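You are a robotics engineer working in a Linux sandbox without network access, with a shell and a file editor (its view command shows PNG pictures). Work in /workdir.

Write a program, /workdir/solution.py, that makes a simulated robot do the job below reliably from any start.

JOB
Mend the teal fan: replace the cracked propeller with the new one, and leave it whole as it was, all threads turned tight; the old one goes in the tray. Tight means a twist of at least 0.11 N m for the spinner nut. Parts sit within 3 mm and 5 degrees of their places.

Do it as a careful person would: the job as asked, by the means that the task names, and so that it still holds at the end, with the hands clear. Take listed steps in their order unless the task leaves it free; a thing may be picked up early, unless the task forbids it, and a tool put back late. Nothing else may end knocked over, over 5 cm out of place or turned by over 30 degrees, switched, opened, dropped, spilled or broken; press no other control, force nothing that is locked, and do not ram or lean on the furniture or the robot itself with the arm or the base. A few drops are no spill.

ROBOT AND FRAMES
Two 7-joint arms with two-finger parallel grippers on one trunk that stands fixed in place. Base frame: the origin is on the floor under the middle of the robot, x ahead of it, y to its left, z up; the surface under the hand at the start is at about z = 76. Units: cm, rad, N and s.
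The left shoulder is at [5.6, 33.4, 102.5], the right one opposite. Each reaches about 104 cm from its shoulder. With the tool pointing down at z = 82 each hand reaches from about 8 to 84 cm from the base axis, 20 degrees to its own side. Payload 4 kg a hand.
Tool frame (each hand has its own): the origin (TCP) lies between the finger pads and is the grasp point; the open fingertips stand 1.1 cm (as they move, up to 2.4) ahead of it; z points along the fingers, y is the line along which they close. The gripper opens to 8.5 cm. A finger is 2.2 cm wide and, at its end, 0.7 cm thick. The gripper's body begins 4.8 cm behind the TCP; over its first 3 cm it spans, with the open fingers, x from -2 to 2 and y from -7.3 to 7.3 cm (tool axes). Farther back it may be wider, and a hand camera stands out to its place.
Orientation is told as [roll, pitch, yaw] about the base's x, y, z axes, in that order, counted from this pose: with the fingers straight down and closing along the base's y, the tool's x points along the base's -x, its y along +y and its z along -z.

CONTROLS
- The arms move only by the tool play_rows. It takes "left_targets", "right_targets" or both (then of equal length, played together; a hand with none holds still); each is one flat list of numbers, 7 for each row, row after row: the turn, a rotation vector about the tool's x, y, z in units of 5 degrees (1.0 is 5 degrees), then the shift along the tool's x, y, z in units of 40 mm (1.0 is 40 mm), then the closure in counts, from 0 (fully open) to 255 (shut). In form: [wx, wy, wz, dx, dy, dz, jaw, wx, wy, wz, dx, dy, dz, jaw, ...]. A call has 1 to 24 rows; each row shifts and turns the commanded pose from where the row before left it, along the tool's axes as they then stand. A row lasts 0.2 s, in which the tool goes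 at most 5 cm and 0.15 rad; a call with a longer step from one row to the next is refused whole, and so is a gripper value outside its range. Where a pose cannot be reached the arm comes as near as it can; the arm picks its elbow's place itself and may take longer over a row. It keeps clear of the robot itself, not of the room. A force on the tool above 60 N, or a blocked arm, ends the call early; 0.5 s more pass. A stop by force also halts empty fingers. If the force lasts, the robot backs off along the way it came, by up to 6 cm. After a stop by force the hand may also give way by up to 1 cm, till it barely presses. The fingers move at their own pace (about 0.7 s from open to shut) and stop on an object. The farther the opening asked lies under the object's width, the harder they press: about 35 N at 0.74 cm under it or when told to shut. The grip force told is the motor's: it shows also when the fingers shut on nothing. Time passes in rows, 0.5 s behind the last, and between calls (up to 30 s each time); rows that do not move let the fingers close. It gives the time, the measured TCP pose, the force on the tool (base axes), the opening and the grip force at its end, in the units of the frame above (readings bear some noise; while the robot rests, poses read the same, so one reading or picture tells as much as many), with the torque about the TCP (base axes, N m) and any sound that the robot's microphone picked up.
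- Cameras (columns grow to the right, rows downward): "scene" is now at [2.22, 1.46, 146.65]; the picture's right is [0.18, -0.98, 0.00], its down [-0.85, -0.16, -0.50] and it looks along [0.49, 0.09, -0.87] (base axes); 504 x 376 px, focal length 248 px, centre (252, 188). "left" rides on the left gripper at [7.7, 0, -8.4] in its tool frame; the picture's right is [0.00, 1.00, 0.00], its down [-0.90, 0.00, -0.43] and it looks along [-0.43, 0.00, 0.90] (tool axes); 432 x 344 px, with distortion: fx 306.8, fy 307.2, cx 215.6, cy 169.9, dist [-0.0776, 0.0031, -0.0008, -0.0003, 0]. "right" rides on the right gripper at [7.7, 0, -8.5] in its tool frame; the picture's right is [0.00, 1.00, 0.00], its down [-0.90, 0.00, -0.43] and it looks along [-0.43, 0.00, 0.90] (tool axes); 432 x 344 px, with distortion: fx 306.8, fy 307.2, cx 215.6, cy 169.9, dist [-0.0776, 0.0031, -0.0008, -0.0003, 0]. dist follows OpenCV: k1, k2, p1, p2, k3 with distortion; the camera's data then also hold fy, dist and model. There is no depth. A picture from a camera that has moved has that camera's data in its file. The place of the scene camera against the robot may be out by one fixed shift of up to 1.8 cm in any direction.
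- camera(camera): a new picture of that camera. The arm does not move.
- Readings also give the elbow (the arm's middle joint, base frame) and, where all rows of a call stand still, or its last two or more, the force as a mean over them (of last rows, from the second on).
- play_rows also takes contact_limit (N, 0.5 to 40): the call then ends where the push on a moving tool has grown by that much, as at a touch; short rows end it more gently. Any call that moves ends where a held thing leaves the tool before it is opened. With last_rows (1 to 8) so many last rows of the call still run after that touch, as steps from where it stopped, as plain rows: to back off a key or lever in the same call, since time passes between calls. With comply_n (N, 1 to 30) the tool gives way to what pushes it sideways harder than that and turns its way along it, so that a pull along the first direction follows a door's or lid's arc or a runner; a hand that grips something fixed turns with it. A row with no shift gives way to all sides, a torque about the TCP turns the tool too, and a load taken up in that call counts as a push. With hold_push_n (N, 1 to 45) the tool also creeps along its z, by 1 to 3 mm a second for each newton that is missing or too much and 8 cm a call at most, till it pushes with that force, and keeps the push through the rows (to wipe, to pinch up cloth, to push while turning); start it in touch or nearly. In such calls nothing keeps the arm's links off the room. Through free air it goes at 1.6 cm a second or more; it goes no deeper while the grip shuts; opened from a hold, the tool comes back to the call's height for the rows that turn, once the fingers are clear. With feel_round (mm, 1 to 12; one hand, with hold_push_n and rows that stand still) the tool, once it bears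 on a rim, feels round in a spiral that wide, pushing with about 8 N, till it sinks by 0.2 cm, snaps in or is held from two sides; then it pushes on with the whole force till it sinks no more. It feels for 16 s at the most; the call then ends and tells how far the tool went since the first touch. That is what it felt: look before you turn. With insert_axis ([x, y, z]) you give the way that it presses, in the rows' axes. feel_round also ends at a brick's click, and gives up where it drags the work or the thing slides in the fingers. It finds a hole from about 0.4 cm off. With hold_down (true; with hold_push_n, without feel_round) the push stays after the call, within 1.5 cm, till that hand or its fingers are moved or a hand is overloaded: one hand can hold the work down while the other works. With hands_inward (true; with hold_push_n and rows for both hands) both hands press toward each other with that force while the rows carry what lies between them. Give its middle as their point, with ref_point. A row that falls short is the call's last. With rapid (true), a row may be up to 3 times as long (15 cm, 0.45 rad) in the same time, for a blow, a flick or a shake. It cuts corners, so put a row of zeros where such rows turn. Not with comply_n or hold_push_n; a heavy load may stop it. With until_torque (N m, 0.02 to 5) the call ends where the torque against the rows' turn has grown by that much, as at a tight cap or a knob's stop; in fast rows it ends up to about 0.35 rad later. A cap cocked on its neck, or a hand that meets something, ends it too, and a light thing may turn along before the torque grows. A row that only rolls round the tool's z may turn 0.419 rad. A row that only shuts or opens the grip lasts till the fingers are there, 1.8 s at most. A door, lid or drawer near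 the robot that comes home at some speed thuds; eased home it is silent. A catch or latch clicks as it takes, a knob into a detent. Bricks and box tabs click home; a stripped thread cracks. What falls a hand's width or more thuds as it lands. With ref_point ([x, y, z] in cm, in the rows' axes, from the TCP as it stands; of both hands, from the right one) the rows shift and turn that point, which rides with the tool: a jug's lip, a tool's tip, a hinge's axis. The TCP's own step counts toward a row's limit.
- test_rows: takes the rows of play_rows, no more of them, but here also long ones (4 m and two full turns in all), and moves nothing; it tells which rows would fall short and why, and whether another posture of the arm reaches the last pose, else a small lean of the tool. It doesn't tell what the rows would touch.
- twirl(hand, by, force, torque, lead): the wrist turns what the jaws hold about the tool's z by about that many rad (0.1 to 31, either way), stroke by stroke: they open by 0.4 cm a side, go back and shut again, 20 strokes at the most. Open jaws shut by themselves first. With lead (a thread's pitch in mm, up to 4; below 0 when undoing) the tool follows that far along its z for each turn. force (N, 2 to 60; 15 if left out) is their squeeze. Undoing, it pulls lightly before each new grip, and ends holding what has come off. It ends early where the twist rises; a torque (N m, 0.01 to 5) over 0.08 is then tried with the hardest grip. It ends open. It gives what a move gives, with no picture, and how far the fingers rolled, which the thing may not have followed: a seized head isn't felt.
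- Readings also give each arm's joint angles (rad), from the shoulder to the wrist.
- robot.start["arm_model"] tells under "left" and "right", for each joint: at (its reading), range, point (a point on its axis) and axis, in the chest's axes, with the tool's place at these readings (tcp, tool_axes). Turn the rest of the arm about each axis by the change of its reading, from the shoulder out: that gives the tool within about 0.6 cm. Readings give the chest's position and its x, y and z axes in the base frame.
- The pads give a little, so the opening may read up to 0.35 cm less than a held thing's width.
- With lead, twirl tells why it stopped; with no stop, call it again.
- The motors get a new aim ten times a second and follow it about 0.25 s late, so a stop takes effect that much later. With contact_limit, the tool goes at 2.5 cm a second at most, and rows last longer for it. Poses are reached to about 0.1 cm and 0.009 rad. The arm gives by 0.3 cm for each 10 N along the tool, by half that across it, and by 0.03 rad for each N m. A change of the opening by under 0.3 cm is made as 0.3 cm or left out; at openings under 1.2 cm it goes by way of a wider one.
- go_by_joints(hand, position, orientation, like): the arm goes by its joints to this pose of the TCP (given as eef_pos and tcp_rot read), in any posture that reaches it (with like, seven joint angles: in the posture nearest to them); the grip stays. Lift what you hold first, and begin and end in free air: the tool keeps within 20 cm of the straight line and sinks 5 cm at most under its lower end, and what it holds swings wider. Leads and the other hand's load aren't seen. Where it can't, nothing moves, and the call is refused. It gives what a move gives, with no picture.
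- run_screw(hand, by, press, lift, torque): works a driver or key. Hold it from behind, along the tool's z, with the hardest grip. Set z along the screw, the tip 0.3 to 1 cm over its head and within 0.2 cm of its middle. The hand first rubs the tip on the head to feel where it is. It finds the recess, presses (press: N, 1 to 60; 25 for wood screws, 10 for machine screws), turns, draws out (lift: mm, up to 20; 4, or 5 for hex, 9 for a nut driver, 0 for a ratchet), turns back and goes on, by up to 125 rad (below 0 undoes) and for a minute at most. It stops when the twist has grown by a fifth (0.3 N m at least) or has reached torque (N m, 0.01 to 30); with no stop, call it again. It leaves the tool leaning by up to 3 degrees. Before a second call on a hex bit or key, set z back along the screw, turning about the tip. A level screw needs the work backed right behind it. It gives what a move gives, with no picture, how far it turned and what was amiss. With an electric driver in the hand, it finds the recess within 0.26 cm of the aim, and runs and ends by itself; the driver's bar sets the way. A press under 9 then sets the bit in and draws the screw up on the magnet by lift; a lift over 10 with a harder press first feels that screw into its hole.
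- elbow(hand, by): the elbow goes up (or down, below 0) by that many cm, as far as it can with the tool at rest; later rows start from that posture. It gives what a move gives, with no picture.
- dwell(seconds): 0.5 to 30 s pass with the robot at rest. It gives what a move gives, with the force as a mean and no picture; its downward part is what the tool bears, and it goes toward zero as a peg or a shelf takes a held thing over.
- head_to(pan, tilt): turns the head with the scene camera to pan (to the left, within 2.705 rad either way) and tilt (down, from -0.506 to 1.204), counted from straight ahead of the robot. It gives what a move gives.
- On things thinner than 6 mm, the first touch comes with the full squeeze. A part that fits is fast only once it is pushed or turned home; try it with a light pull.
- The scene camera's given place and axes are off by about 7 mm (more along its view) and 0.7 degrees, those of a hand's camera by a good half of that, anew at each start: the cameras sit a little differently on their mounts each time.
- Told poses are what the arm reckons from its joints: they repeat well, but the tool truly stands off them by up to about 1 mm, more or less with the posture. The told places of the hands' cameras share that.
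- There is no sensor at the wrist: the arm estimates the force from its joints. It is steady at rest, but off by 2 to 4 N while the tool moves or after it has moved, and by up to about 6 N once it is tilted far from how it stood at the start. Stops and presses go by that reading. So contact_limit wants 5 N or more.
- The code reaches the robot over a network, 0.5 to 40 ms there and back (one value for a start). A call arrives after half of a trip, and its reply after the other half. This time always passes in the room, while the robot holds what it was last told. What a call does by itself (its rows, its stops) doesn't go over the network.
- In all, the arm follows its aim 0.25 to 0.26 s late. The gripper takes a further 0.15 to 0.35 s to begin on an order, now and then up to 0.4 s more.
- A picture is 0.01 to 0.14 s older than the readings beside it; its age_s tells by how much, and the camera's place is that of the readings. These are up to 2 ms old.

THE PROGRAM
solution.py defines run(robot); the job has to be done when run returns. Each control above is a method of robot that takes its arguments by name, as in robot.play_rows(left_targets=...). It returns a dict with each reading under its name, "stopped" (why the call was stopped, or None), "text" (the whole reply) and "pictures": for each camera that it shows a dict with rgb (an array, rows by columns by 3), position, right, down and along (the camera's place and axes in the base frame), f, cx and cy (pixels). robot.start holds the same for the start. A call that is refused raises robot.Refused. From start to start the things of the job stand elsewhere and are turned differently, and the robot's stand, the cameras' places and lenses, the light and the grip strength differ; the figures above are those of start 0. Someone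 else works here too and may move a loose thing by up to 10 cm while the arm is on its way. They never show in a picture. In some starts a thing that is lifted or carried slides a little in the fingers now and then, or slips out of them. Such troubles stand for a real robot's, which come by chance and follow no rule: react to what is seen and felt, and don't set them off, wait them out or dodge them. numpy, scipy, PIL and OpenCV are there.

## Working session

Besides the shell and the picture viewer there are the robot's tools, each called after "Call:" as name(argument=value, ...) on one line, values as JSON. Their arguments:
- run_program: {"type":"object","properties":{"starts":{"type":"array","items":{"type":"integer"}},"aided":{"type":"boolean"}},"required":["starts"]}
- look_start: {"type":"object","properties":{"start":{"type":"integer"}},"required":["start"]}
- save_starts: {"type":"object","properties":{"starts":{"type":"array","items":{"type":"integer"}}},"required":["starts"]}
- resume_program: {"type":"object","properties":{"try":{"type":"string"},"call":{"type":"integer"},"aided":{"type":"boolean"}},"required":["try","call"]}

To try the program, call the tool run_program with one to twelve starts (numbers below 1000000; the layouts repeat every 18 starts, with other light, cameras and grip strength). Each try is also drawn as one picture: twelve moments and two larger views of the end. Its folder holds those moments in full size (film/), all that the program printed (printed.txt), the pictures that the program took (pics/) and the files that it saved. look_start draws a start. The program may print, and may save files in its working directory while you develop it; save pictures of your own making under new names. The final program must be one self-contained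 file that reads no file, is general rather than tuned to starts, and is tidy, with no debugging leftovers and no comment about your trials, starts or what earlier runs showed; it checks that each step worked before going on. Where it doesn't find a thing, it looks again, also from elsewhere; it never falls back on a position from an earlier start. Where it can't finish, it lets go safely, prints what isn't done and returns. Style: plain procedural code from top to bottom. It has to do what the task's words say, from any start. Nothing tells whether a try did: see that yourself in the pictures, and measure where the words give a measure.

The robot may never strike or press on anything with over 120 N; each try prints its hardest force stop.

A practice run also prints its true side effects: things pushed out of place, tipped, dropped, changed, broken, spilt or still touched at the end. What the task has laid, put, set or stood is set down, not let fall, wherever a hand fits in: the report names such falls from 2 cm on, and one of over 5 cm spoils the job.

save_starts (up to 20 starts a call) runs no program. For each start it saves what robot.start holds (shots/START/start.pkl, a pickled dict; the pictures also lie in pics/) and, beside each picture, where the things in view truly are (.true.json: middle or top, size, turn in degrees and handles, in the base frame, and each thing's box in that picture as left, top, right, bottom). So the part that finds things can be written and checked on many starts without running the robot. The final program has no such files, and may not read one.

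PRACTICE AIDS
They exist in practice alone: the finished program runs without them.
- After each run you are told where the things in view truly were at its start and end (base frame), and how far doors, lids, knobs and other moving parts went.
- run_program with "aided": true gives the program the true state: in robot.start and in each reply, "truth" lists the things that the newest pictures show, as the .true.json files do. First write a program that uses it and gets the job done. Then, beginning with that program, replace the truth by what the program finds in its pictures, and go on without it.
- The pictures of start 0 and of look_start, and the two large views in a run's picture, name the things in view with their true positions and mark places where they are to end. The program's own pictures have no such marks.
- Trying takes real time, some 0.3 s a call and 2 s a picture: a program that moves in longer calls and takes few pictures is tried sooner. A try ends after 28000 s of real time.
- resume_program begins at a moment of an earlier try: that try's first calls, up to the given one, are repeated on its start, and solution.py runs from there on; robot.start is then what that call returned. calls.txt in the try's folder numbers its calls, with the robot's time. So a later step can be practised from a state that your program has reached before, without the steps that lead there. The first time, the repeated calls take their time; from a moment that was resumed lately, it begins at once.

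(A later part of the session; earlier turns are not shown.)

```bash
cd /workdir/dev; cat build.sh; wc -l part1.py part2.py; cat part1.py
```

```text
#!/bin/bash
cd /workdir/dev && cat part1.py part2.py > main.py && python3 -c "import main" && if [ "$1" = final ]; then cp main.py ../solution.py; else cat main.py hooks.py $1 > ../solution.py; fi
  302 part1.py
 1045 part2.py
 1347 total
"""Mend the teal fan: take off clips, dome and nut, swap the propeller, and close it again.

Lengths are in cm and angles in rad, in the base frame.  A pose is [x, y, z, roll, pitch, yaw];
the pose of a part is that of the middle of its underside.
"""
from contextlib import suppress

import cv2
import numpy as np
from scipy.optimize import least_squares
from scipy.spatial.transform import Rotation

TABLE = 76.0
OVER_FAN = TABLE + 26.5
AHEAD = (45.0, 0.0)  # the middle of the area that the head searches
FREE_DEPTH = 42.0  # of the bench, from its front edge to the things that stand at the back
THIRD = 2 * np.pi / 3
POST_CIRCLE = 12.7
THREAD = 1.25  # mm a turn
TIGHT = 0.19  # N m, well over the 0.11 that count as tight
SHOULDER = {'left': np.array([5.6, 33.4, 102.5]), 'right': np.array([5.6, -33.4, 102.5])}
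SIDE = {'left': 1, 'right': -1}
MID_YAW = {'left': 2.4, 'right': -2.4}
WRIST_TO_TOOL = 31.0
FINGERS_DOWN = np.diag([-1.0, 1.0, -1.0])

# Hue in degrees, saturation and value from 0 to 255, each as (least, most).
COLOURS = {'teal': ((110, 195), (35, 255), (35, 255)), 'blue': ((198, 240), (40, 255), (25, 255)),
           'yellow': ((35, 65), (60, 175), (50, 255)), 'red': ((-20, 16), (100, 255), (35, 255)),
           'wood': ((16, 36), (105, 255), (22, 255)), 'white': ((-60, 300), (0, 72), (60, 255)),
           'dark': ((-60, 300), (0, 105), (0, 150)), 'black': ((-60, 300), (0, 60), (0, 105))}

# What is known as the job goes on: the robot's readings and aims, and where each thing is.
job = {}


class Setback(Exception):
    """A step went wrong in a way that another attempt may put right."""


# ---------------------------------------------------------------- geometry

def level_turn(angle):
    return np.array([[np.cos(angle), -np.sin(angle)], [np.sin(angle), np.cos(angle)]])


def heading(angle):
    return np.array([np.cos(angle), np.sin(angle)])


def disc(radius):
    return circle(radius, 0, 20)[None, :, :2]


def nearest(angle, wanted, period=2 * np.pi):
    """The angle, shifted by whole periods to lie as near as it can to the wanted one."""
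    return angle + period * np.round((wanted - angle) / period)


def apart(one, other):
    """The level distance between two places."""
    return np.linalg.norm(np.subtract(one[:2], other[:2]))


# ---------------------------------------------------------------- outlines of the things
# An outline is a list of points [x, y, z, tangent (3), wire width]; a width of 0 marks an edge.

def circle(radius, z, count, wire=0.0, x=0.0, half_arc=np.pi):
    t = ((np.arange(count) + 0.5) / count * 2 - 1) * half_arc
    flat = np.zeros(count)
    return np.stack([x + radius * np.cos(t), radius * np.sin(t), flat + z,
                     -np.sin(t), np.cos(t), flat, flat + wire], 1)


def line(start, end, count, wire=0.0):
    start, way = np.array(start, float), np.subtract(end, start)
    t = (np.arange(count)[:, None] + 0.5) / count
    return np.c_[start + t * way, np.tile(way / np.linalg.norm(way), (count, 1)), np.full(count, wire)]


def all_round(times, *pieces):
    """Pieces of an outline, repeated evenly round the z axis."""
    piece = np.vstack(pieces)
    turns = Rotation.from_euler('z', np.arange(times)[:, None] * 2 * np.pi / times).as_matrix()
    return np.vstack([np.c_[piece[:, :3] @ t.T, piece[:, 3:6] @ t.T, piece[:, 6]] for t in turns])


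def on_side(foot, top, length):
    """The outline of a round part that lies with its top towards x."""
    ends = [circle(radius, x, 12, half_arc=np.pi / 2)[:, [2, 1, 0, 5, 4, 3, 6]]
            for radius, x in ((foot, -length / 2), (top, length / 2))]
    sides = [line((-length / 2, y, 0), (length / 4, y, 0), 8) for y in (-foot, foot)]
    return np.vstack(ends + sides) + [0, 0, max(foot, top), 0, 0, 0, 0]


DOME_RING = circle(7.0, 3.82, 72, 0.3)
DOME_RINGS = np.vstack([DOME_RING, circle(11.44, 0.55, 72, 0.45)])
DOME = np.vstack([DOME_RINGS, circle(1.92, 5.65, 16),
                  all_round(48, line((4.0, 0, 3.7), (8.8, 0, 3.4), 3, 0.15))])
EYELET = np.vstack([circle(1.06, 0.55, 20), circle(0.45, 0.55, 10)])
EYELETS = all_round(3, circle(1.06, 0.6, 16, x=POST_CIRCLE, half_arc=2.4),
                    circle(0.45, 0.6, 8, x=POST_CIRCLE))
POST = np.vstack([circle(0.19, 0, 12), line((0, 0.28, -0.25), (0, 0.28, -1), 5),
                  line((0, -0.28, -0.25), (0, -0.28, -1), 5)])
CLIPS_ON = all_round(3, circle(0.93, 2.28, 20, x=POST_CIRCLE))
CAGE_RIM = circle(11.45, 0.0, 96, 0.5)
CAGE = np.vstack([CAGE_RIM, circle(11.7, 0.0, 48), circle(11.2, 0.0, 48),
                  all_round(48, line((7.8, 0, -3.42), (10.0, 0, -3.05), 2, 0.15))])
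BRACKETS = all_round(3, line((11.9, 0.92, 0.1), (13.7, 0.92, 0.1), 6),
                     line((11.9, -0.92, 0.1), (13.7, -0.92, 0.1), 6),
                     line((13.75, -0.9, 0.1), (13.75, 0.9, 0.1), 6))
CLIP = np.vstack([circle(0.93, 1.76, 32), circle(0.76, 0.0, 10, half_arc=1.1)])
NUT = np.vstack([circle(1.53, 2.25, 36), circle(1.62, 0.0, 14, half_arc=1.1)])
HUB = np.vstack([circle(1.89, 2.98, 36), circle(0.4, 2.86, 16)])
BLADE = np.array([(1.5, -0.7), (5.3, -4.7), (7.2, -4.4), (9.0, -2.0), (9.4, 0.6), (8.6, 3.0), (6.2, 4.8),
                  (4.6, 4.2), (1.5, 0.7)])
BLADES = np.array([BLADE @ level_turn(k * THIRD).T for k in range(3)])
TRAY = 11.2 * np.array([[(1, 1), (-1, 1), (-1, -1), (1, -1)]])

# Per kind of part: its outline and the support at which that is plain; its radius; the height of the
# TCP over its underside, its width in the fingers and the opening before the grip; and the heights
# of its underside over the table: where it meets the shaft or post, where it comes to rest on that,
# where it is home, and about where it lands if it falls onto the fan.
KINDS = {'clip': dict(outline=CLIP, plain=0.5, radius=1.0, grip=2.75, width=1.85, gape=4.2,
                      meets=17.6, rests=16.48, home=16.3, lands=18.5),
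         'nut': dict(outline=NUT, plain=0.5, radius=1.7, grip=3.0, width=3.34, gape=5.6,
                     meets=17.6, rests=16.95, home=16.2, lands=14.0),
         'hub': dict(outline=HUB, plain=0.5, radius=9.5, grip=4.25, width=3.72, gape=6.0,
                     meets=17.65, rests=13.22, home=13.22, lands=15.5),
         'dome': dict(outline=DOME, plain=0.35, radius=13.8, grip=6.35, width=4.38, gape=7.2,
                      meets=17.4, rests=15.78, home=15.78, lands=17.0)}
# The coloured patch of each kind: its shape, its height, the fineness of the search and its turns.
PATCHES = {'clip': (disc(0.95), 1.4, 0.15, [0]), 'nut': (disc(1.65), 2.1, 0.2, [0]),
           'hub': (BLADES, 1.2, 0.4, np.arange(12) * THIRD / 12), 'dome': (disc(3.0), 4.2, 0.3, [0])}
LIES = {'clip': {'upright': CLIP, 'on its side': on_side(0.76, 0.9, 1.7),
                 'upside down': np.vstack([circle(0.76, 1.85, 24), circle(0.34, 1.85, 12),
                                           circle(0.93, 0.2, 10, half_arc=1.1)])},
        'nut': {'upright': NUT, 'on its side': on_side(1.65, 1.5, 2.2),
                'upside down': np.vstack([circle(1.66, 2.25, 36), circle(0.47, 2.25, 16)])}}
SPOKE_TURNS = np.linspace(-1, 1, 24) * np.pi / 48
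POST_SEARCH = [(0, 0)] + [radius * heading(k * np.pi / 3 + turn)
                          for radius, turn in ((0.15, 0), (0.28, 0.5)) for k in range(6)]
FAN_Z = TABLE + KINDS['dome']['home']


# ---------------------------------------------------------------- pictures

def make_view(picture, mount):
    """A picture with its camera's place and axes, corrected by the error of the camera's mount."""
    axes = np.array([picture['right'], picture['down'], picture['along']], float).T
    return dict(picture=picture, layers={}, at=np.array(picture['position'], float) + axes @ mount[:3],
                axes=axes @ Rotation.from_rotvec(mount[3:]).as_matrix())


def blurred(view, blur):
    return cv2.GaussianBlur(np.asarray(view['picture']['rgb'], np.float32), (0, 0), blur)


def project(view, points):
    """Pixel places and depths of points of the base frame."""
    picture = view['picture']
    seen = (points - view['at']) @ view['axes']
    depth = np.maximum(seen[..., 2], 0.1)
    x, y = seen[..., 0] / depth, seen[..., 1] / depth
    k1, k2, p1, p2, k3 = picture.get('dist', np.zeros(5))
    r2 = np.minimum(x * x + y * y, 2.0)
    bulge = 1 + r2 * (k1 + r2 * (k2 + r2 * k3))
    u = picture['cx'] + picture['f'] * (x * bulge + 2 * p1 * x * y + p2 * (r2 + 2 * x * x))
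    v = picture['cy'] + picture.get('fy', picture['f']) * (y * bulge + 2 * p2 * x * y + p1 * (r2 + 2 * y * y))
    return np.stack([u, v], -1), depth


def sample(image, pixels, outside=0):
    return cv2.remap(image, pixels.astype(np.float32), None, cv2.INTER_LINEAR, borderValue=(outside,) * 4)


def layers(view, blur):
    """The picture's whiteness and its colour gradients, on a log scale so that shade matters little."""
    if blur not in view['layers']:
        image = np.log(blurred(view, blur) + 25)
        view['layers'][blur] = (image.min(2), cv2.Sobel(image, cv2.CV_32F, 1, 0) / 8,
                                cv2.Sobel(image, cv2.CV_32F, 0, 1) / 8)
    return view['layers'][blur]


def evidence(view, outline, poses, blur):
    """For each pose, how plainly the picture shows the outline there, from 0 to 1."""
    turns = Rotation.from_euler('xyz', poses[:, 3:] * [1, 1, 0]) * Rotation.from_euler('z', poses[:, 5:])
    turns = turns.as_matrix().transpose(0, 2, 1)
    points = outline[:, :3] @ turns + poses[:, None, :3]
    pixels, depth = project(view, points)
    along = project(view, points + 0.05 * outline[:, 3:6] @ turns)[0] - pixels
    across = along[..., ::-1] * [1, -1] / (np.linalg.norm(along, axis=-1, keepdims=True) + 1e-9)
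    white, slope_u, slope_v = layers(view, blur)
    total = np.zeros(len(poses))
    wire = outline[:, 6] > 0
    if wire.any():
        half = 0.5 * outline[wire, 6] * view['picture']['f'] / depth[:, wire] + blur + 0.7
        middle, side = pixels[:, wire], across[:, wire] * half[..., None]
        one, other = sample(white, middle + side, 9), sample(white, middle - side, 9)
        ridge = sample(white, middle + 0.2 * side) + sample(white, middle - 0.2 * side) - one - other
        total += np.tanh(np.maximum(ridge - 0.3 * np.abs(one - other), 0) / 0.8).sum(1)
    if not wire.all():
        middle, side = pixels[:, ~wire], across[:, ~wire]
        step = sample(slope_u, middle) * side[..., :1] + sample(slope_v, middle) * side[..., 1:]
        step = np.linalg.norm(step, axis=-1) * (blur + 0.7)
        total += (step / (step + 0.1)).sum(1)
    return total / len(outline)


def support(views, outline, poses, blur=0.7):
    """The mean evidence of several views for an outline, pose by pose."""
    poses = np.atleast_2d(poses)
    return np.concatenate([np.mean([evidence(view, outline, poses[i:i + 2000], blur) for view in views], 0)
                           for i in range(0, len(poses), 2000)])


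def fit(views, outline, pose, spread, blurs=(1.5, 1.0, 0.7)):
    """The pose near the given one at which the outline fits best, and its support there."""
    draws = np.random.default_rng(0)
    pose, scatter = np.array(pose, float), np.diag(np.square(spread, dtype=float))
    for blur in np.repeat(blurs, 4):
        poses = draws.multivariate_normal(pose, scatter, 320, check_valid='ignore', method='eigh')
        best = poses[np.argsort(-support(views, outline, poses, blur))[:24]]
        pose, scatter = best.mean(0), 1.6 * np.cov(best.T)
    return pose, support(views, outline, pose)[0]


def scan(views, outline, pose, reach, step, blur):
    """The pose, shifted over a level grid, at which the outline fits best."""
    shifts = np.arange(-reach, reach + step / 2, step)
    poses = np.tile(np.array(pose, float), (len(shifts) ** 2, 1))
    poses[:, :2] += np.stack(np.meshgrid(shifts, shifts), -1).reshape(-1, 2)
    return poses[support(views, outline, poses, blur).argmax()]


def best_turn(views, outline, pose, turns):
    """The pose, turned by one of the given angles, that fits best; in doubt, the unturned one."""
    poses = np.tile(pose, (len(turns), 1))
    poses[:, 5] += turns
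    return poses[(support(views, outline, poses, 1.0) + 0.04 * (turns == 0)).argmax()]


def fit_guard(views, wires, lugs, pose, spread):
    """Fit a wire guard: its 48 spokes give the fine yaw and its three lugs the coarse one."""
    pose = best_turn(views, wires, pose, SPOKE_TURNS)
    pose = best_turn(views, lugs, pose, np.arange(-8, 8) * np.pi / 24)
    return fit(views, wires, pose, [*spread, 0.005], (1.0, 0.7))


def colour_map(view, colour, centre, z, reach, step):
    """Where a level plane shows the colour, as a grid in x and y, with the places of its cells."""
    shifts = np.arange(-reach, reach + step / 2, step)
    x, y = np.meshgrid(centre[0] + shifts, centre[1] + shifts, indexing='ij')
    places = np.stack([x, y, np.full_like(x, z)], -1)
    hsv = cv2.cvtColor(blurred(view, 0.8) / 255, cv2.COLOR_RGB2HSV) * [1, 255, 255]
    hsv[..., 0] = (hsv[..., 0] + 60) % 360 - 60
    shows = np.zeros(hsv.shape[:2], np.float32)
    for name in colour.split(' or '):
        least, most = np.array(COLOURS[name]).T
        if name == 'white':
            least[2] = max(least[2], 0.68 * np.percentile(hsv[..., 2], 99.7))
        shows[np.all((hsv >= least) & (hsv <= most), -1)] = 1
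    for finger in view.get('fingers', ()):
        cv2.fillConvexPoly(shows, finger, 0)
    return sample(shows, project(view, places)[0]), places


def match(views, colour, corners, centre, z, reach, step, turns=(0.0,), not_at=()):
    """The pose at which polygons of a colour stand out most from their border, and how well (up to 1).

    Circles [x, y, radius] can be left out of the search."""
    size = np.linalg.norm(corners, axis=-1).max()
    border = int(np.ceil(min(1.5, 0.7 * size) / step))
    half = int(np.ceil(size / step)) + border + 1
    maps = [colour_map(view, colour, centre, z, reach + half * step, step) for view in views]
    shows, middles = np.mean([shown for shown, _ in maps], 0), maps[0][1][half:-half, half:-half]
    barred = sum(np.linalg.norm(middles[..., :2] - (x, y), axis=-1) < radius for x, y, radius in not_at)
    best = (-np.inf, None)
    for turn in turns:
        inside = np.zeros((2 * half + 1,) * 2, np.uint8)
        for polygon in corners @ level_turn(turn).T:
            cv2.fillPoly(inside, [np.round((polygon[:, ::-1] / step + half) * 16).astype(np.int32)], 1, shift=4)
        round_it = cv2.dilate(inside, cv2.getStructuringElement(cv2.MORPH_ELLIPSE, (2 * border + 1,) * 2)) - inside
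        template = np.float32(inside / inside.sum() - round_it / round_it.sum())
        scores = cv2.matchTemplate(shows, template, cv2.TM_CCORR) - barred
        cell = np.unravel_index(scores.argmax(), scores.shape)
        if scores[cell] > best[0]:
            best = (scores[cell], np.array([*middles[cell], 0, 0, turn]))
    return best[1], best[0]


def facing(view, pose):
    """The pose of a round part, turned so that its outline's foot is on the camera's side."""
    towards = view['at'][:2] - pose[:2]
    return np.array([*pose[:5], np.arctan2(towards[1], towards[0])])


def brightness(view, points, pose):
    """How bright the picture mostly is, from 0 to 255, at points of a part."""
    places = points[:, :3] @ Rotation.from_euler('z', pose[5]).as_matrix().T + pose[:3]
    return np.median(sample(blurred(view, 0.8), project(view, places[None])[0]).max(-1))
```

```bash
cd /workdir/dev; cat part2.py
```

```text
def pin_down(view, part, guess):
    """The exact pose of a part that stands upright within a centimetre of a guess, or None."""
    kind = part['kind']
    if kind == 'dome':
        pose = scan([view], DOME_RING, guess, 1.2, 0.15, 1.5)
        pose, score = fit_guard([view], DOME, EYELETS, pose, [0.08, 0.08, 0, 0, 0])
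    else:
        outline = KINDS[kind]['outline']
        pose = scan([view], outline, facing(view, guess), 1.2 if kind == 'hub' else 0.6, 0.06, 1.0)
        pose, score = fit([view], outline, pose, [0.04, 0.04, 0, 0, 0, 0], (1.0, 0.7))
        if kind == 'clip' and brightness(view, circle(0.55, 0.3, 12, half_arc=1.0), pose) > 110:
            return None
        pose[5] = guess[5]
    if kind == 'hub':
        blades, shows = match([view], part['colour'], BLADES, pose, pose[2] + 1.2, 0.2, 0.2,
                              np.arange(120) * THIRD / 120)
        if shows < 0.2:
            return None
        pose[5] = blades[5]
    return pose if score > KINDS[kind]['plain'] else None


def patch_of(views, part, guess, reach, refuted=()):
    """Where the part's colour shows best in its shape, level with a guess and within reach; and how well."""
    colours, not_at = [part['colour']], [(*pose[:2], KINDS[part['kind']]['radius'] + 1) for pose in refuted]
    if part['kind'] in LIES:
        look_alikes = (('clip', 'fan'), ('clip', 'table'), ('dome', 'table'))
        not_at += [(*other['pose'][:2], KINDS[other['kind']]['radius'] + 0.2) for other in job['parts']
                   if other is not part and (other['kind'], other['on']) in look_alikes]
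    if guess[2] < TABLE + 8:
        not_at.append((*job['fan'][:2], 9))
    elif part['kind'] == 'clip':
        not_at.append((*job['fan'][:2], 3.2))
        colours.append('black')  # shaded wires are dark too
    shape, height, step, turns = PATCHES[part['kind']]
    sightings = [match(views, colour, shape, guess, guess[2] + height, reach, step, turns, not_at)
                 for colour in colours]
    pose, score = max(sightings, key=lambda seen: seen[1])
    return upright(pose, guess[2], guess[5]), score


def likely_poses(view, part, guess, reach, refuted=()):
    """Rough poses at which a picture may show the part, the likeliest first."""
    refuted = list(refuted)
    for _ in range(4):
        pose, score = patch_of([view], part, guess, reach, refuted)
        if score < 0.3:
            return
        yield pose
        refuted.append(pose)


def spot(view, part, guess, reach):
    """The pose of a part that stands upright on the table within reach of a guess, or None."""
    poses = (pin_down(view, part, rough) for rough in likely_poses(view, part, guess, reach))
    return next((pose for pose in poses if pose is not None), None)


def hues_only(view):
    """The view with its brightness evened out, so that shadows and highlights leave no edges."""
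    rgb = blurred(view, 0.5) + 6
    return dict(view, layers={}, picture=dict(view['picture'], rgb=160 * (rgb / rgb.mean(2, keepdims=True)) ** 1.5))


def lie_of(views, part, guess):
    """How a small part lies on the table, and its pose; None and the guess if it isn't plain."""
    views, best = views + [hues_only(view) for view in views], (0.45, None, guess)
    for lie, outline in LIES[part['kind']].items():
        poses = np.array([scan(views, outline, upright(guess, guess[2], turn), 0.7, 0.1, 1.0)
                          for turn in np.arange(24) * np.pi / 12])
        pose = poses[support(views, outline, poses, 1.0).argmax()]
        pose, score = fit(views, outline, pose, [0.04, 0.04, 0, 0, 0, 0.08], (1.0, 0.7))
        score -= 0.03 * (lie == 'upright')
        if score > best[0]:
            best = (score, lie, pose)
    return best[1:]


def mount_error(pictures, fan):
    """Work out how a hand camera sits on its mount, from pictures of the dome's ring from several sides.

    Gives the error, the fan's pose, and by how far the pictures still disagree."""
    mount, ring = np.zeros(6), DOME_RING[:, :3].mean(0)
    for reach, spread, blurs in ((2.4, [0.2, 0.2, 0.5], (2.0, 1.2, 0.7)), (0.4, [0.1, 0.1, 0.1], (1.0, 0.7))):
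        seen = []
        for picture in pictures:
            view = make_view(picture, mount)
            pose = scan([view], DOME_RING, fan, reach, reach / 12, blurs[0])
            pose = fit([view], DOME_RING, pose, [*spread, 0, 0, 0], blurs)[0]
            seen.append((pose[:3] + ring - view['at']) @ view['axes'])

        def misses(guess):
            views = [make_view(picture, guess[:6]) for picture in pictures]
            off = [view['at'] + view['axes'] @ place - ring - [*guess[6:], FAN_Z] for view, place in zip(views, seen)]
            return np.r_[np.ravel(off), guess[:3] * 0.08, guess[3:6] * 4.0]

        result = least_squares(misses, np.r_[mount, fan[:2]])
        mount, fan = result.x[:6], np.r_[result.x[6:], fan[2:]]
    return mount, fan, np.abs(result.fun[:-6]).max()


# ---------------------------------------------------------------- the arms

def order(control, **arguments):
    """Call a control of the robot, and keep its readings and what the microphone heard."""
    reply = getattr(job['robot'], control)(**arguments)
    if 'right_eef_pos' in reply:
        job['reading'] = reply
    job['heard'] += ' '.join(row for row in reply['text'].splitlines() if row.startswith('heard'))
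    return reply


def look(camera):
    """A new view; that of a hand's camera comes with the outlines of its fingers."""
    view = make_view(order('camera', camera=camera)['pictures'][camera], job['mount'][camera])
    if camera != 'scene':
        tool, half = measured(camera), job['reading'][camera + '_width'] / 2
        tip = 2.5 - 1.2 * (half / 4.25) ** 3
        corners = np.array([(x, half + y, z) for x in (-1.3, 1.3)
                            for y, z in ((-0.1, tip), (1.8, tip), (5, -2), (5, -6), (-0.1, -6))])
        view['fingers'] = [
            cv2.convexHull(np.int32(project(view, tool[:3] + corners * [1, side, 1] @ tool_axes(tool).T)[0]))
            for side in (-1, 1)]
    return view


def tool_axes(pose):
    return Rotation.from_euler('xyz', pose[3:]).as_matrix() @ FINGERS_DOWN


def measured(hand):
    """The tool's pose as read, its yaw counted on from the turn of the last joint."""
    reading = job['reading']
    pose = np.r_[reading[hand + '_eef_pos'], reading[hand + '_tcp_rot']]
    wound = reading[hand + '_joint angles'][6] - 2.45
    pose[5] = nearest(pose[5], -SIDE[hand] * wound)
    return pose


def upright(place, z, yaw):
    return np.array([place[0], place[1], z, 0, 0, yaw])


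def raised(pose, by):
    return pose + [0, 0, by, 0, 0, 0]


def ceiling(hand, place):
    """The greatest height at which the hand, pointing down, reaches a place."""
    return SHOULDER[hand][2] - WRIST_TO_TOOL + np.sqrt(max(73.0 ** 2 - apart(place, SHOULDER[hand]) ** 2, 0))


def check_hold(hand):
    """Raise a setback if the fingers have closed on nothing where they held a part."""
    part = job['held'][hand]
    if part and job['reading'][hand + '_width'] < part['grip width'] - 0.7:
        part['pose'] = upright(measured(hand), TABLE, part['pose'][5])
        part['on'], job['held'][hand] = 'lost', None
        raise Setback(f"the {part['name']} has slipped out of the fingers")


def heed(hand, reply):
    """Raise a setback if a move was stopped by anything but the touch that it was to feel for."""
    if reply['stopped'] and 'as much as was asked' not in reply['stopped']:
        job['aim'][hand] = measured(hand)
        order('dwell', seconds=1.0)
        check_hold(hand)
        raise Setback(f"the {hand} hand was stopped: {reply['stopped']}")


def play(hand, path, step, **stops):
    """Play the rows that lead from the hand's aim straight to each pose of a path."""
    poses = [job['aim'][hand]]
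    for goal in path:
        way = goal - poses[-1]
        count = int(max(1, np.ceil(np.linalg.norm(way[:3]) / step), np.ceil(np.linalg.norm(way[3:]) / 0.13)))
        poses += [*np.linspace(poses[-1], goal, count + 1)[1:], goal]
    rows = []
    for here, there in zip(poses, poses[1:] + poses[-1:]):
        back = tool_axes(here).T
        turn = Rotation.from_matrix(back @ tool_axes(there)).as_rotvec()
        rows.append([*np.degrees(turn) / 5, *back @ (there - here)[:3] / 4, job['jaw'][hand]])
    for i in range(0, len(rows), 24):
        reply = order('play_rows', **{hand + '_targets': np.ravel(rows[i:i + 24]).tolist()}, **stops)
        if reply['stopped']:
            break
    job['aim'][hand] = poses[-1]
    heed(hand, reply)
    return reply


def move(hand, goal, step=3.5, via=()):
    """Go to a pose through free air."""
    for path in ([*via, goal], [goal]):
        length = np.linalg.norm((goal - [job['aim'][hand], *path][-2])[:3])
        reply = play(hand, path, step)
        check_hold(hand)
        miss = measured(hand) - goal
        if np.linalg.norm(miss[:3]) < 0.5:
            job['aim'][hand] = goal + miss * np.repeat([min(0.35 + length / 25, 1.0), 0.35], 3)
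            return
        job['aim'][hand] = goal + miss
        if 'out of reach' in reply['text'] or np.linalg.norm(reply[hand + '_wrist_force']) > 10:
            break
    raise Setback(f'the {hand} hand fell short of {np.round(goal[:3])}')


def feel(hand, rise, force, step=0.15):
    """Go straight up or down till the hand meets a resistance.  Tells whether it did."""
    start = job['aim'][hand]
    touched = bool(play(hand, [raised(start, rise)], max(step, abs(rise) / 21.9), contact_limit=force)['stopped'])
    gone = measured(hand)[2] - start[2]
    if touched:
        job['aim'][hand] = raised(start, gone)
    elif abs(gone - rise) > 0.25:
        play(hand, [raised(start, gone)], 0.3)
    check_hold(hand)
    return touched


def creep(hand, goal, force):
    """Go slowly towards a pose till the hand meets a resistance.  Tells whether it got there."""
    play(hand, [goal], 0.4, contact_limit=force)
    job['aim'][hand] = measured(hand)
    check_hold(hand)
    return np.linalg.norm((job['aim'][hand] - goal)[:3]) < 1.0


def bearing(hand, place):
    """How far the arm is swung inwards when the hand is over a place."""
    reach = place[:2] - SHOULDER[hand][:2]
    return -SIDE[hand] * np.arctan2(reach[1], reach[0])


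def posture(hand, pose):
    """Roughly the joint angles at a pose with the fingers down, for an elbow that stands outwards."""
    inwards = bearing(hand, pose)
    return [inwards - 0.85, 0.6, -1.4, 1.5, 0.6, 1.5, 2.55 - SIDE[hand] * pose[5] - inwards]


def towards_fan(hand, place, spare):
    """The yaw that has the camera look over a place at the fan, or the nearest with so much turn to spare."""
    middle, way = SIDE[hand] * (2.55 - bearing(hand, place)), job['fan'] - place
    return middle + np.clip(nearest(np.arctan2(way[1], way[0]), middle) - middle, spare - 2.8, 2.8 - spare)


def swing(hand, goal):
    """Go by the joints, which keeps the shoulder from winding up, in legs that stay near the straight line."""
    start = job['aim'][hand]
    legs = int(abs(bearing(hand, goal) - bearing(hand, start)) / 0.75) + 1
    for leg in range(1, legs + 1):
        pose = start + (goal - start) * leg / legs
        reply = order('go_by_joints', hand=hand, position=pose[:3].tolist(), orientation=pose[3:].tolist(),
                      like=posture(hand, pose))
        job['aim'][hand] = measured(hand)
        heed(hand, reply)
        check_hold(hand)


def safe_level(hand, start, goal):
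    """The height of the tool at which it and what it holds pass safely between two places."""
    part = job['held'][hand]
    passes = min(apart(pose, job['fan']) for pose in np.linspace(start, goal, 21))
    if passes > 32:
        return TABLE + 13
    if not part:
        return OVER_FAN
    over_dome = part['kind'] == 'clip' and passes < 11
    return TABLE + KINDS[part['kind']]['meets'] + (5.2 if over_dome else 2.5) + measured(hand)[2] - held_pose(hand)[2]


def travel(hand, goal):
    """Go to a pose by rising, crossing at a safe height and sinking; with a small load, in one go."""
    start, part = job['aim'][hand], job['held'][hand]
    if apart(start, goal) < 1.0 and abs(goal[5] - start[5]) < 0.2:
        move(hand, goal, 2.0)
        return
    far = apart(start, goal) > (48 if part else 12)
    level = max(safe_level(hand, start, goal), OVER_FAN if far else 0)
    up, over = (raised(pose, max(min(level, ceiling(hand, pose)) - pose[2], 0)) for pose in (start, goal))
    if far:
        if up[2] > start[2] + 0.5:
            move(hand, up)
        with suppress(job['robot'].Refused):
            swing(hand, over)
        move(hand, goal, 2.5, [over])
    else:
        move(hand, goal, 3.5 if part else 2.5, [up, over])


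def hover(hand, place, z, yaw):
    """Go over a place, as near to the height as the arm reaches, and look."""
    travel(hand, upright(place, min(z, ceiling(hand, place)), yaw))
    return look(hand)


def set_jaw(hand, opening):
    """Drive the fingers to an opening; gives the one that they reach."""
    job['jaw'][hand] = float(np.clip(255 * (1 - opening / 8.55), 0, 255))
    return order('play_rows', **{hand + '_targets': [0, 0, 0, 0, 0, 0, job['jaw'][hand]]})[hand + '_width']


def twirl(nut, by, torque):
    """Set the fingers at the nut's height and turn it; gives how far they rolled and why they stopped."""
    kind = KINDS['nut']
    if job['jaw']['right'] < 255:
        move('right', upright(nut['pose'], nut['pose'][2] + kind['grip'], job['aim']['right'][5]), 0.3)
    reply = order('twirl', hand='right', by=by, force=20, torque=torque, lead=float(np.copysign(THREAD, by)))
    rolled, why = float(reply.get('fingers rolled', 0)), str(reply['stopped'] or '')
    job['aim']['right'] = measured('right')
    job['jaw']['right'] = 255.0 if reply['right_finger_force'] > 8 else 255 * (1 - reply['right_width'] / 8.55)
    height = nut['pose'][2] - TABLE - rolled / (2 * np.pi) * THREAD / 10
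    nut['pose'][2] = TABLE + np.clip(height, kind['home'], kind['rests'])
    if reply['right_width'] < kind['width'] - 0.7:
        raise Setback('the fingers have lost the spinner nut')
    return rolled, why


def stand_aside(hand):
    """Take a hand out to its own side, clear of the fan and of the other hand."""
    side = SIDE[hand]
    travel(hand, upright((44, side * max(45, side * job['fan'][1] + 42)), OVER_FAN + 8, side * np.pi / 2))


def clear_yaw(hand, place, wanted, period):
    """Of the yaws a whole number of periods from the wanted one, the nearest that leaves the hand room."""
    best = (np.inf, wanted)
    for yaw in wanted + period * np.arange(-24, 25):
        if abs(posture(hand, upright(place, 0, yaw))[6]) < 2.3:
            corners = place[:2] + np.array([(-11, 3), (-11, -3), (0, 8), (0, -8), (5, 0)]) @ level_turn(yaw).T
            room = min(min(apart(corner, job['fan']) - 15, job['back'] - corner[0]) for corner in corners)
            best = min(best, (abs(yaw - wanted) + 3 * max(-room, 0), yaw))
    return best[1]
< truncated lines 336-689 >
...near, 6) and creep(hand, grasp, 6):
            if part['kind'] not in LIES and feel(hand, -1.5, 6):
                move(hand, raised(job['aim'][hand], 0.4), 0.3)
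            if set_jaw(hand, 0) > 0.6 * kind['width']:
                break
        set_jaw(hand, kind['gape'])
        creep(hand, near, 6)
        creep(hand, entry, 20)
    else:
        raise Setback(f"the fingers can't get at the {part['name']}")
    note_hold(hand, part, raised(pose, measured(hand)[2] - grasp[2]))
    if not (creep(hand, near, 12) and creep(hand, entry, 12)):
        let_go(hand, 'lost')
        raise Setback(f"the {part['name']} is caught")
    place = job['tray'] if hand == 'left' else free_place(part, 30)
    lower_to(hand, place, TABLE, SIDE[hand] * (np.pi / 2 - bearing(hand, place)), 3 + 0.7 * kind['radius'])
    let_go(hand, 'lost')


def tip_over(part):
    """Give the small part under the right hand a quarter turn: take it leaning one way, leave it leaning the other."""
    yaw = job['aim']['right'][5]
    grasp = np.array([*part['pose'][:2] + 1.2 * heading(yaw), TABLE + 2.65, 0, 0.79, yaw])
    set_jaw('right', KINDS[part['kind']]['gape'])
    move('right', raised(grasp, 3), 1.5)
    feel('right', -3, 6, 0.3)
    set_jaw('right', 0)
    move('right', grasp + [0, 0, 1.5, 0, -1.31, 0], 0.5, [raised(grasp, 1.5)])
    feel('right', -1.8, 6)
    open_and_rise('right')


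def find(part):
    """Find a lost part, and see to it that it stands upright: on its seat, or on the table clear of the fan."""
    hand, kind, seat = part['hand'], KINDS[part['kind']], place_on_fan(part, 'rests')
    set_jaw(hand, kind['gape'])
    if apart(part['pose'], seat) < 3:
        pose = pin_down(hover(hand, seat, seat[2] + kind['grip'] + 4.5, part['yaw']), part, seat)
        if pose is not None and apart(pose, seat) < 0.5:
            part['pose'], part['on'] = pose, 'fan'
            return
    for _ in range(7):
        pose, lie = locate(part), None
        inwards = np.arctan2(*(job['fan'] - pose)[1::-1])
        beside = pose[2] < TABLE + 3 and apart(pose, job['fan']) < berth(part)
        if pose[2] == TABLE and not beside:
            pose, lie = look_closely(part, pose)
        part['pose'] = pose
        if lie == 'upright':
            part['on'] = 'table'
            return
        if beside:
            yaws = [towards_fan(hand, pose, spare) + turn for spare, turn in ((0, 0), (0.5, -0.5), (0.5, 0.5))]
        else:
            ways = [pose[5]] if lie == 'on its side' else inwards + np.array([0, np.pi / 2, np.pi / 4])
            yaws = [clear_yaw(hand, pose, nearest(way, MID_YAW[hand], np.pi), np.pi) for way in ways]
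        fetch(part, yaws, beside)
        if lie:
            tip_over(part)
    raise Setback(f"the {part['name']} can't be stood upright")


def look_closely(part, guess):
    """The exact pose of a part on the table and how it lies, if that is plain."""
    hand = part['hand']
    yaw = clear_yaw(hand, guess, MID_YAW[hand], np.pi / 8)
    if part['kind'] not in LIES:
        pose = pin_down(hover(hand, guess, TABLE + 16, yaw), part, guess)
        return (guess, None) if pose is None else (pose, 'upright')
    views = [hover(hand, guess, TABLE + 8, clear_yaw(hand, guess, yaw + turn, np.pi / 8)) for turn in (-0.4, 0.4)]
    return lie_of(views, part, guess)[::-1]


def reach_on_fan(hand, part):
    """Bring the open fingers round a part that sits on the fan, measuring the fan again if it isn't there."""
    for _ in range(2):
        part['pose'] = np.r_[place_on_fan(part)[:2], part['pose'][2], place_on_fan(part)[3:]]
        if reach_for(hand, part, part['yaw']):
            return
        measure_fan(hand)
    raise Setback(f"the {part['name']} couldn't be made out on the fan")


def lift_off(hand, part):
    """Draw the held part straight up off its post or shaft; if it is fast, put it back and let go."""
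    rise = TABLE + KINDS[part['kind']]['meets'] + 1.0 - held_pose(hand)[2]
    start, at_rest = job['aim'][hand], job['reading'][hand + '_wrist_force'][2]
    if feel(hand, rise, 25, 0.15) or job['reading'][hand + '_wrist_force'][2] < at_rest - 9:
        feel(hand, start[2] - job['aim'][hand][2], 25)
        let_go(hand, 'fan')
        raise Setback(f"the {part['name']} doesn't come off")


def lower_onto(part, goal):
    """Thread the held part onto its post or shaft, trying round about if it comes to rest on the tip."""
    kind = KINDS[part['kind']]
    fall = kind['meets'] - kind['rests']
    for shift in POST_SEARCH:
        over = tool_for('right', goal + [*shift, fall + 0.6, 0, 0, 0], part['yaw'])
        move('right', over, 1.0)
        for force in (6, 12):
            feel('right', goal[2] - 0.9 - held_pose('right')[2], force)
            if held_pose('right')[2] < goal[2] + min(0.6, fall / 2):
                return
        move('right', raised(job['aim']['right'], over[2] - job['aim']['right'][2]), 0.4)
        if not look_in_hand('right')[1]:
            break
    raise Setback(f"the {part['name']} doesn't go on")


def find_post(view, place):
    """The exact place of the post that stands in an eyelet of the dome."""
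    eyelet = scan([view], EYELET, upright(place, FAN_Z, 0), 0.8, 0.05, 1.0)
    eyelet, score = fit([view], EYELET, eyelet, [0.03, 0.03, 0, 0, 0, 0], (1.0, 0.7))
    if score < 0.55:
        raise Setback("the post isn't where it was")
    post = scan([view], POST, facing(view, upright(eyelet, TABLE + KINDS['clip']['meets'], 0)), 0.15, 0.03, 0.7)
    return (post[:2] + eyelet[:2]) / 2


def fan_in_place(view):
    """Tell whether a picture shows the open cage where it was last measured."""
    pose = scan([view], CAGE, job['fan'], 1.5, 0.1, 1.0)
    return apart(pose, job['fan']) < 0.4 and support([view], CAGE, pose)[0] > 0.17


def fit_on_fan(part):
    """Fetch a part and lower it onto its place on the fan."""
    measure_fan('right')
    pick_up('right', part)
    travel('right', tool_for('right', raised(place_on_fan(part, 'meets'), 2.0), part['yaw']))
    view, good = look_in_hand('right')
    if not good:
        raise Setback(f"the {part['name']} has slid in the fingers")
    goal = place_on_fan(part, 'rests')
    if part['kind'] == 'clip':
        goal[:2] = find_post(view, goal)
    elif not fan_in_place(view):
        raise Setback("the fan isn't where it was")
    lower_onto(part, goal)
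    part['pose'], part['on'], job['held']['right'] = goal, 'fan', None


def sits_right(part, views):
    """Tell whether a part sits at its place and proper height on the fan."""
    home = place_on_fan(part)
    if part['kind'] == 'dome':
        pose, score = fit(views, DOME_RING, home, [0.1, 0.1, 0.3, 0.02, 0.02, 0])
        error = abs(pose[2] - home[2]) + POST_CIRCLE * np.hypot(*pose[3:5])
    else:
        pose, score = fit(views, KINDS[part['kind']]['outline'][:32], home, [0.1, 0.1, 0.3, 0, 0, 0])
        error = np.linalg.norm((pose - home)[:3])
    part['pose'] = np.r_[pose[:3], home[3:]]
    return score > 0.8 * KINDS[part['kind']]['plain'] and error < 0.45


# ---------------------------------------------------------------- the steps of the job

def get_bearings():
    """Find the things of the job, calibrate the hand cameras, and choose where to park parts."""
    withdraw()
    job['fan'] = sight_fan()
    job['tray'] = sight('tray', 'red', TRAY, TABLE + 3, np.pi / 2)
    rough = sight('new propeller', 'blue', BLADES, TABLE + 1.2, THIRD)
    job['new']['pose'] = upright(rough, TABLE, rough[5])
    stand_aside('right')
    calibrate('left')
    stand_aside('left')
    calibrate('right')
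    survey_table()
    for part in job['parts']:
        if part['on'] == 'fan':
            part['pose'] = place_on_fan(part)
    find(job['new'])
    for clip in job['clips']:
        clip['yaw'] = nearest(job['fan'][5] + clip['turn'], -2.2, np.pi)
    job['dome']['yaw'] = job['fan'][5] - np.pi
    for part in (job['dome'], job['nut']):
        part['parking'] = free_place(part)


def take_off(part):
    """Pull a clip or the dome off the fan and set it on the table; a fallen dome is parked anew."""
    if part['on'] == 'fan':
        reach_on_fan('right', part)
        grip('right', part)
        lift_off('right', part)
    elif part is job['dome'] and apart(part['pose'], part['parking']) > 3:
        pick_up('right', part)
    if part['on'] == 'hand':
        park(part)


def unscrew(nut):
    """Turn the spinner nut off the shaft and set it on the table."""
    if nut['on'] == 'fan':
        measure_fan('right')
        reach_on_fan('right', nut)
        if not any('come off' in twirl(nut, -7.4, 0.5)[1] for _ in range(8)):
            raise Setback("the spinner nut doesn't come off its thread")
        note_hold('right', nut, upright(nut['pose'], job['aim']['right'][2] - KINDS['nut']['grip'], 0))
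        lift_off('right', nut)
        park(nut)


def scrap(old):
    """Take the cracked propeller off the shaft and lay it in the tray."""
    stand_aside('right')
    find_tray('red' if old['on'] == 'fan' else 'red or yellow')
    if old['on'] == 'fan':
        measure_fan('left')
        reach_on_fan('left', old)
        job['new']['turn'] = old['pose'][5] - job['fan'][5]
        grip('left', old)
        lift_off('left', old)
    elif old['on'] != 'tray':
        pick_up('left', old)
    if old['on'] == 'hand':
        set_down('left', job['tray'], TABLE + 0.4, 'tray')
    find_tray('red or yellow')
    if apart(old['pose'], job['tray']) > 2.5:
        old['on'] = 'lost'
        raise Setback("the cracked propeller doesn't lie in the tray")
    stand_aside('left')


def put_on(part):
    """Set the new propeller or the dome on the fan."""
    if part['on'] != 'fan':
        fit_on_fan(part)
        open_and_rise('right')
    before = job['fan']
    views = measure_fan('right')
    off_posts = apart(before, job['fan']) + POST_CIRCLE * abs(before[5] - job['fan'][5]) > 0.8
    if (part is job['dome'] and off_posts) or not sits_right(part, views):
        take_off(part)
        raise Setback(f"the {part['name']} didn't sit right")


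def screw_on(nut):
    """Set the spinner nut on the shaft and turn it till a new grip finds it tight."""
    if nut['on'] != 'fan':
        fit_on_fan(nut)
    else:
        reach_on_fan('right', nut)
    for _ in range(10):
        rolled, why = twirl(nut, 7.4, TIGHT)
        if 'torque' in why and rolled < 0.5:
            break
    else:
        raise Setback("the spinner nut doesn't get tight")
    open_and_rise('right')
    if not sits_right(nut, measure_fan('right')):
        unscrew(nut)
        raise Setback("the spinner nut didn't sit right")


def click_on(clip):
    """Set a clip on its post and push it till it is heard to snap home."""
    if clip['on'] != 'fan':
        job['heard'] = ''
        fit_on_fan(clip)
    elif 'snap' not in job['heard']:
        reach_on_fan('right', clip)
        set_jaw('right', 0)
    for push in (20, 24, 29):
        if 'snap' not in job['heard']:
            feel('right', -2.9, push)
    open_and_rise('right')
    if 'snap' not in job['heard']:
        raise Setback(f"the {clip['name']} doesn't click home")


def inspect():
    """Check that the dome of the closed fan sits level and at its height."""
    if not sits_right(job['dome'], measure_fan('right')):
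        raise Setback("the dome doesn't sit right")


def recover():
    """After a setback: draw the hands straight up, and set down what they hold."""
    for hand in ('right', 'left'):
        part = job['held'][hand]
        if part and apart(held_pose(hand), job['fan']) < 15 and held_pose(hand)[2] < OVER_FAN - 8.5:
            lift_off(hand, part)
        if part and hand == 'left':
            set_down(hand, job['tray'], TABLE + 0.4, 'tray')
        elif part:
            park(part)
        elif job['aim'][hand][2] < OVER_FAN - 3:
            open_and_rise(hand)


def persist(step, *parts):
    """Do a step, with new attempts after setbacks unless one keeps coming back.  Tells whether it got done."""
    troubles = []
    for _ in range(12):
        try:
            if troubles:
                recover()
            for part in parts:
                if part['on'] == 'lost':
                    find(part)
            step(*parts)
            return True
        except (Setback, job['robot'].Refused) as trouble:
            print(f'Setback: {trouble}')
            troubles.append(str(trouble))
            if troubles.count(str(trouble)) == 4:
                break
    return False


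def withdraw():
    """Take both hands clear of the work."""
    for hand in ('right', 'left'):
        stand_aside(hand)


def make_part(name, kind, colour, on='fan', offset=0.0, turn=0.0, hand='right'):
    """A part, with its place on the fan as an offset from the axis and a turn, and the hand that works it."""
    return dict(name=name, kind=kind, colour=colour, on=on, offset=offset, turn=turn, hand=hand, yaw=MID_YAW[hand])


def run(robot):
    clips = [make_part(f'{which} clip', 'clip', 'dark', offset=POST_CIRCLE, turn=turn)
             for which, turn in (('far', 0.0), ('right', -THIRD), ('left', THIRD))]
    dome, nut = make_part('dome', 'dome', 'teal'), make_part('spinner nut', 'nut', 'white')
    old = make_part('cracked propeller', 'hub', 'yellow', hand='left')
    new = make_part('new propeller', 'hub', 'blue', on='lost')
    job.update(robot=robot, reading=robot.start, heard='', blocked=[], fan=upright(AHEAD, FAN_Z, 0),
               parts=[*clips, dome, nut, old, new], clips=clips, dome=dome, nut=nut, old=old, new=new,
               held={'left': None, 'right': None}, jaw={'left': 0.0, 'right': 0.0},
               mount={camera: np.zeros(6) for camera in ('scene', 'left', 'right')})
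    job['aim'] = {hand: measured(hand) for hand in ('left', 'right')}

    steps = [('find the fan, the new propeller and the tray', get_bearings)]
    steps += [(f"pull off the {clip['name']}", take_off, clip) for clip in clips]
    steps += [('lift off the dome', take_off, dome), ('unscrew the spinner nut', unscrew, nut),
              ('lay the cracked propeller in the tray', scrap, old), ('fit the new propeller', put_on, new),
              ('tighten the spinner nut', screw_on, nut), ('put the dome back', put_on, dome)]
    steps += [(f"click on the {clip['name']}", click_on, clip) for clip in clips]
    steps += [('check the closed fan', inspect)]
    undone = []
    while steps:
        task, step, *parts = steps.pop(0)
        if not persist(step, *parts):
            persist(recover)
            # A mislaid clip or nut holds up nothing but its own refitting and, for the nut, the closing.
            mislaid = any(part['on'] == 'lost' and part['kind'] in LIES for part in parts)
            if not mislaid or step in (screw_on, click_on):
                undone.append(task)
            if not mislaid or step is screw_on:
                break
    persist(withdraw)
    undone += [step[0] for step in steps]
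    print('Not done: ' + '; '.join(undone) if undone else 'The fan is mended.')
```

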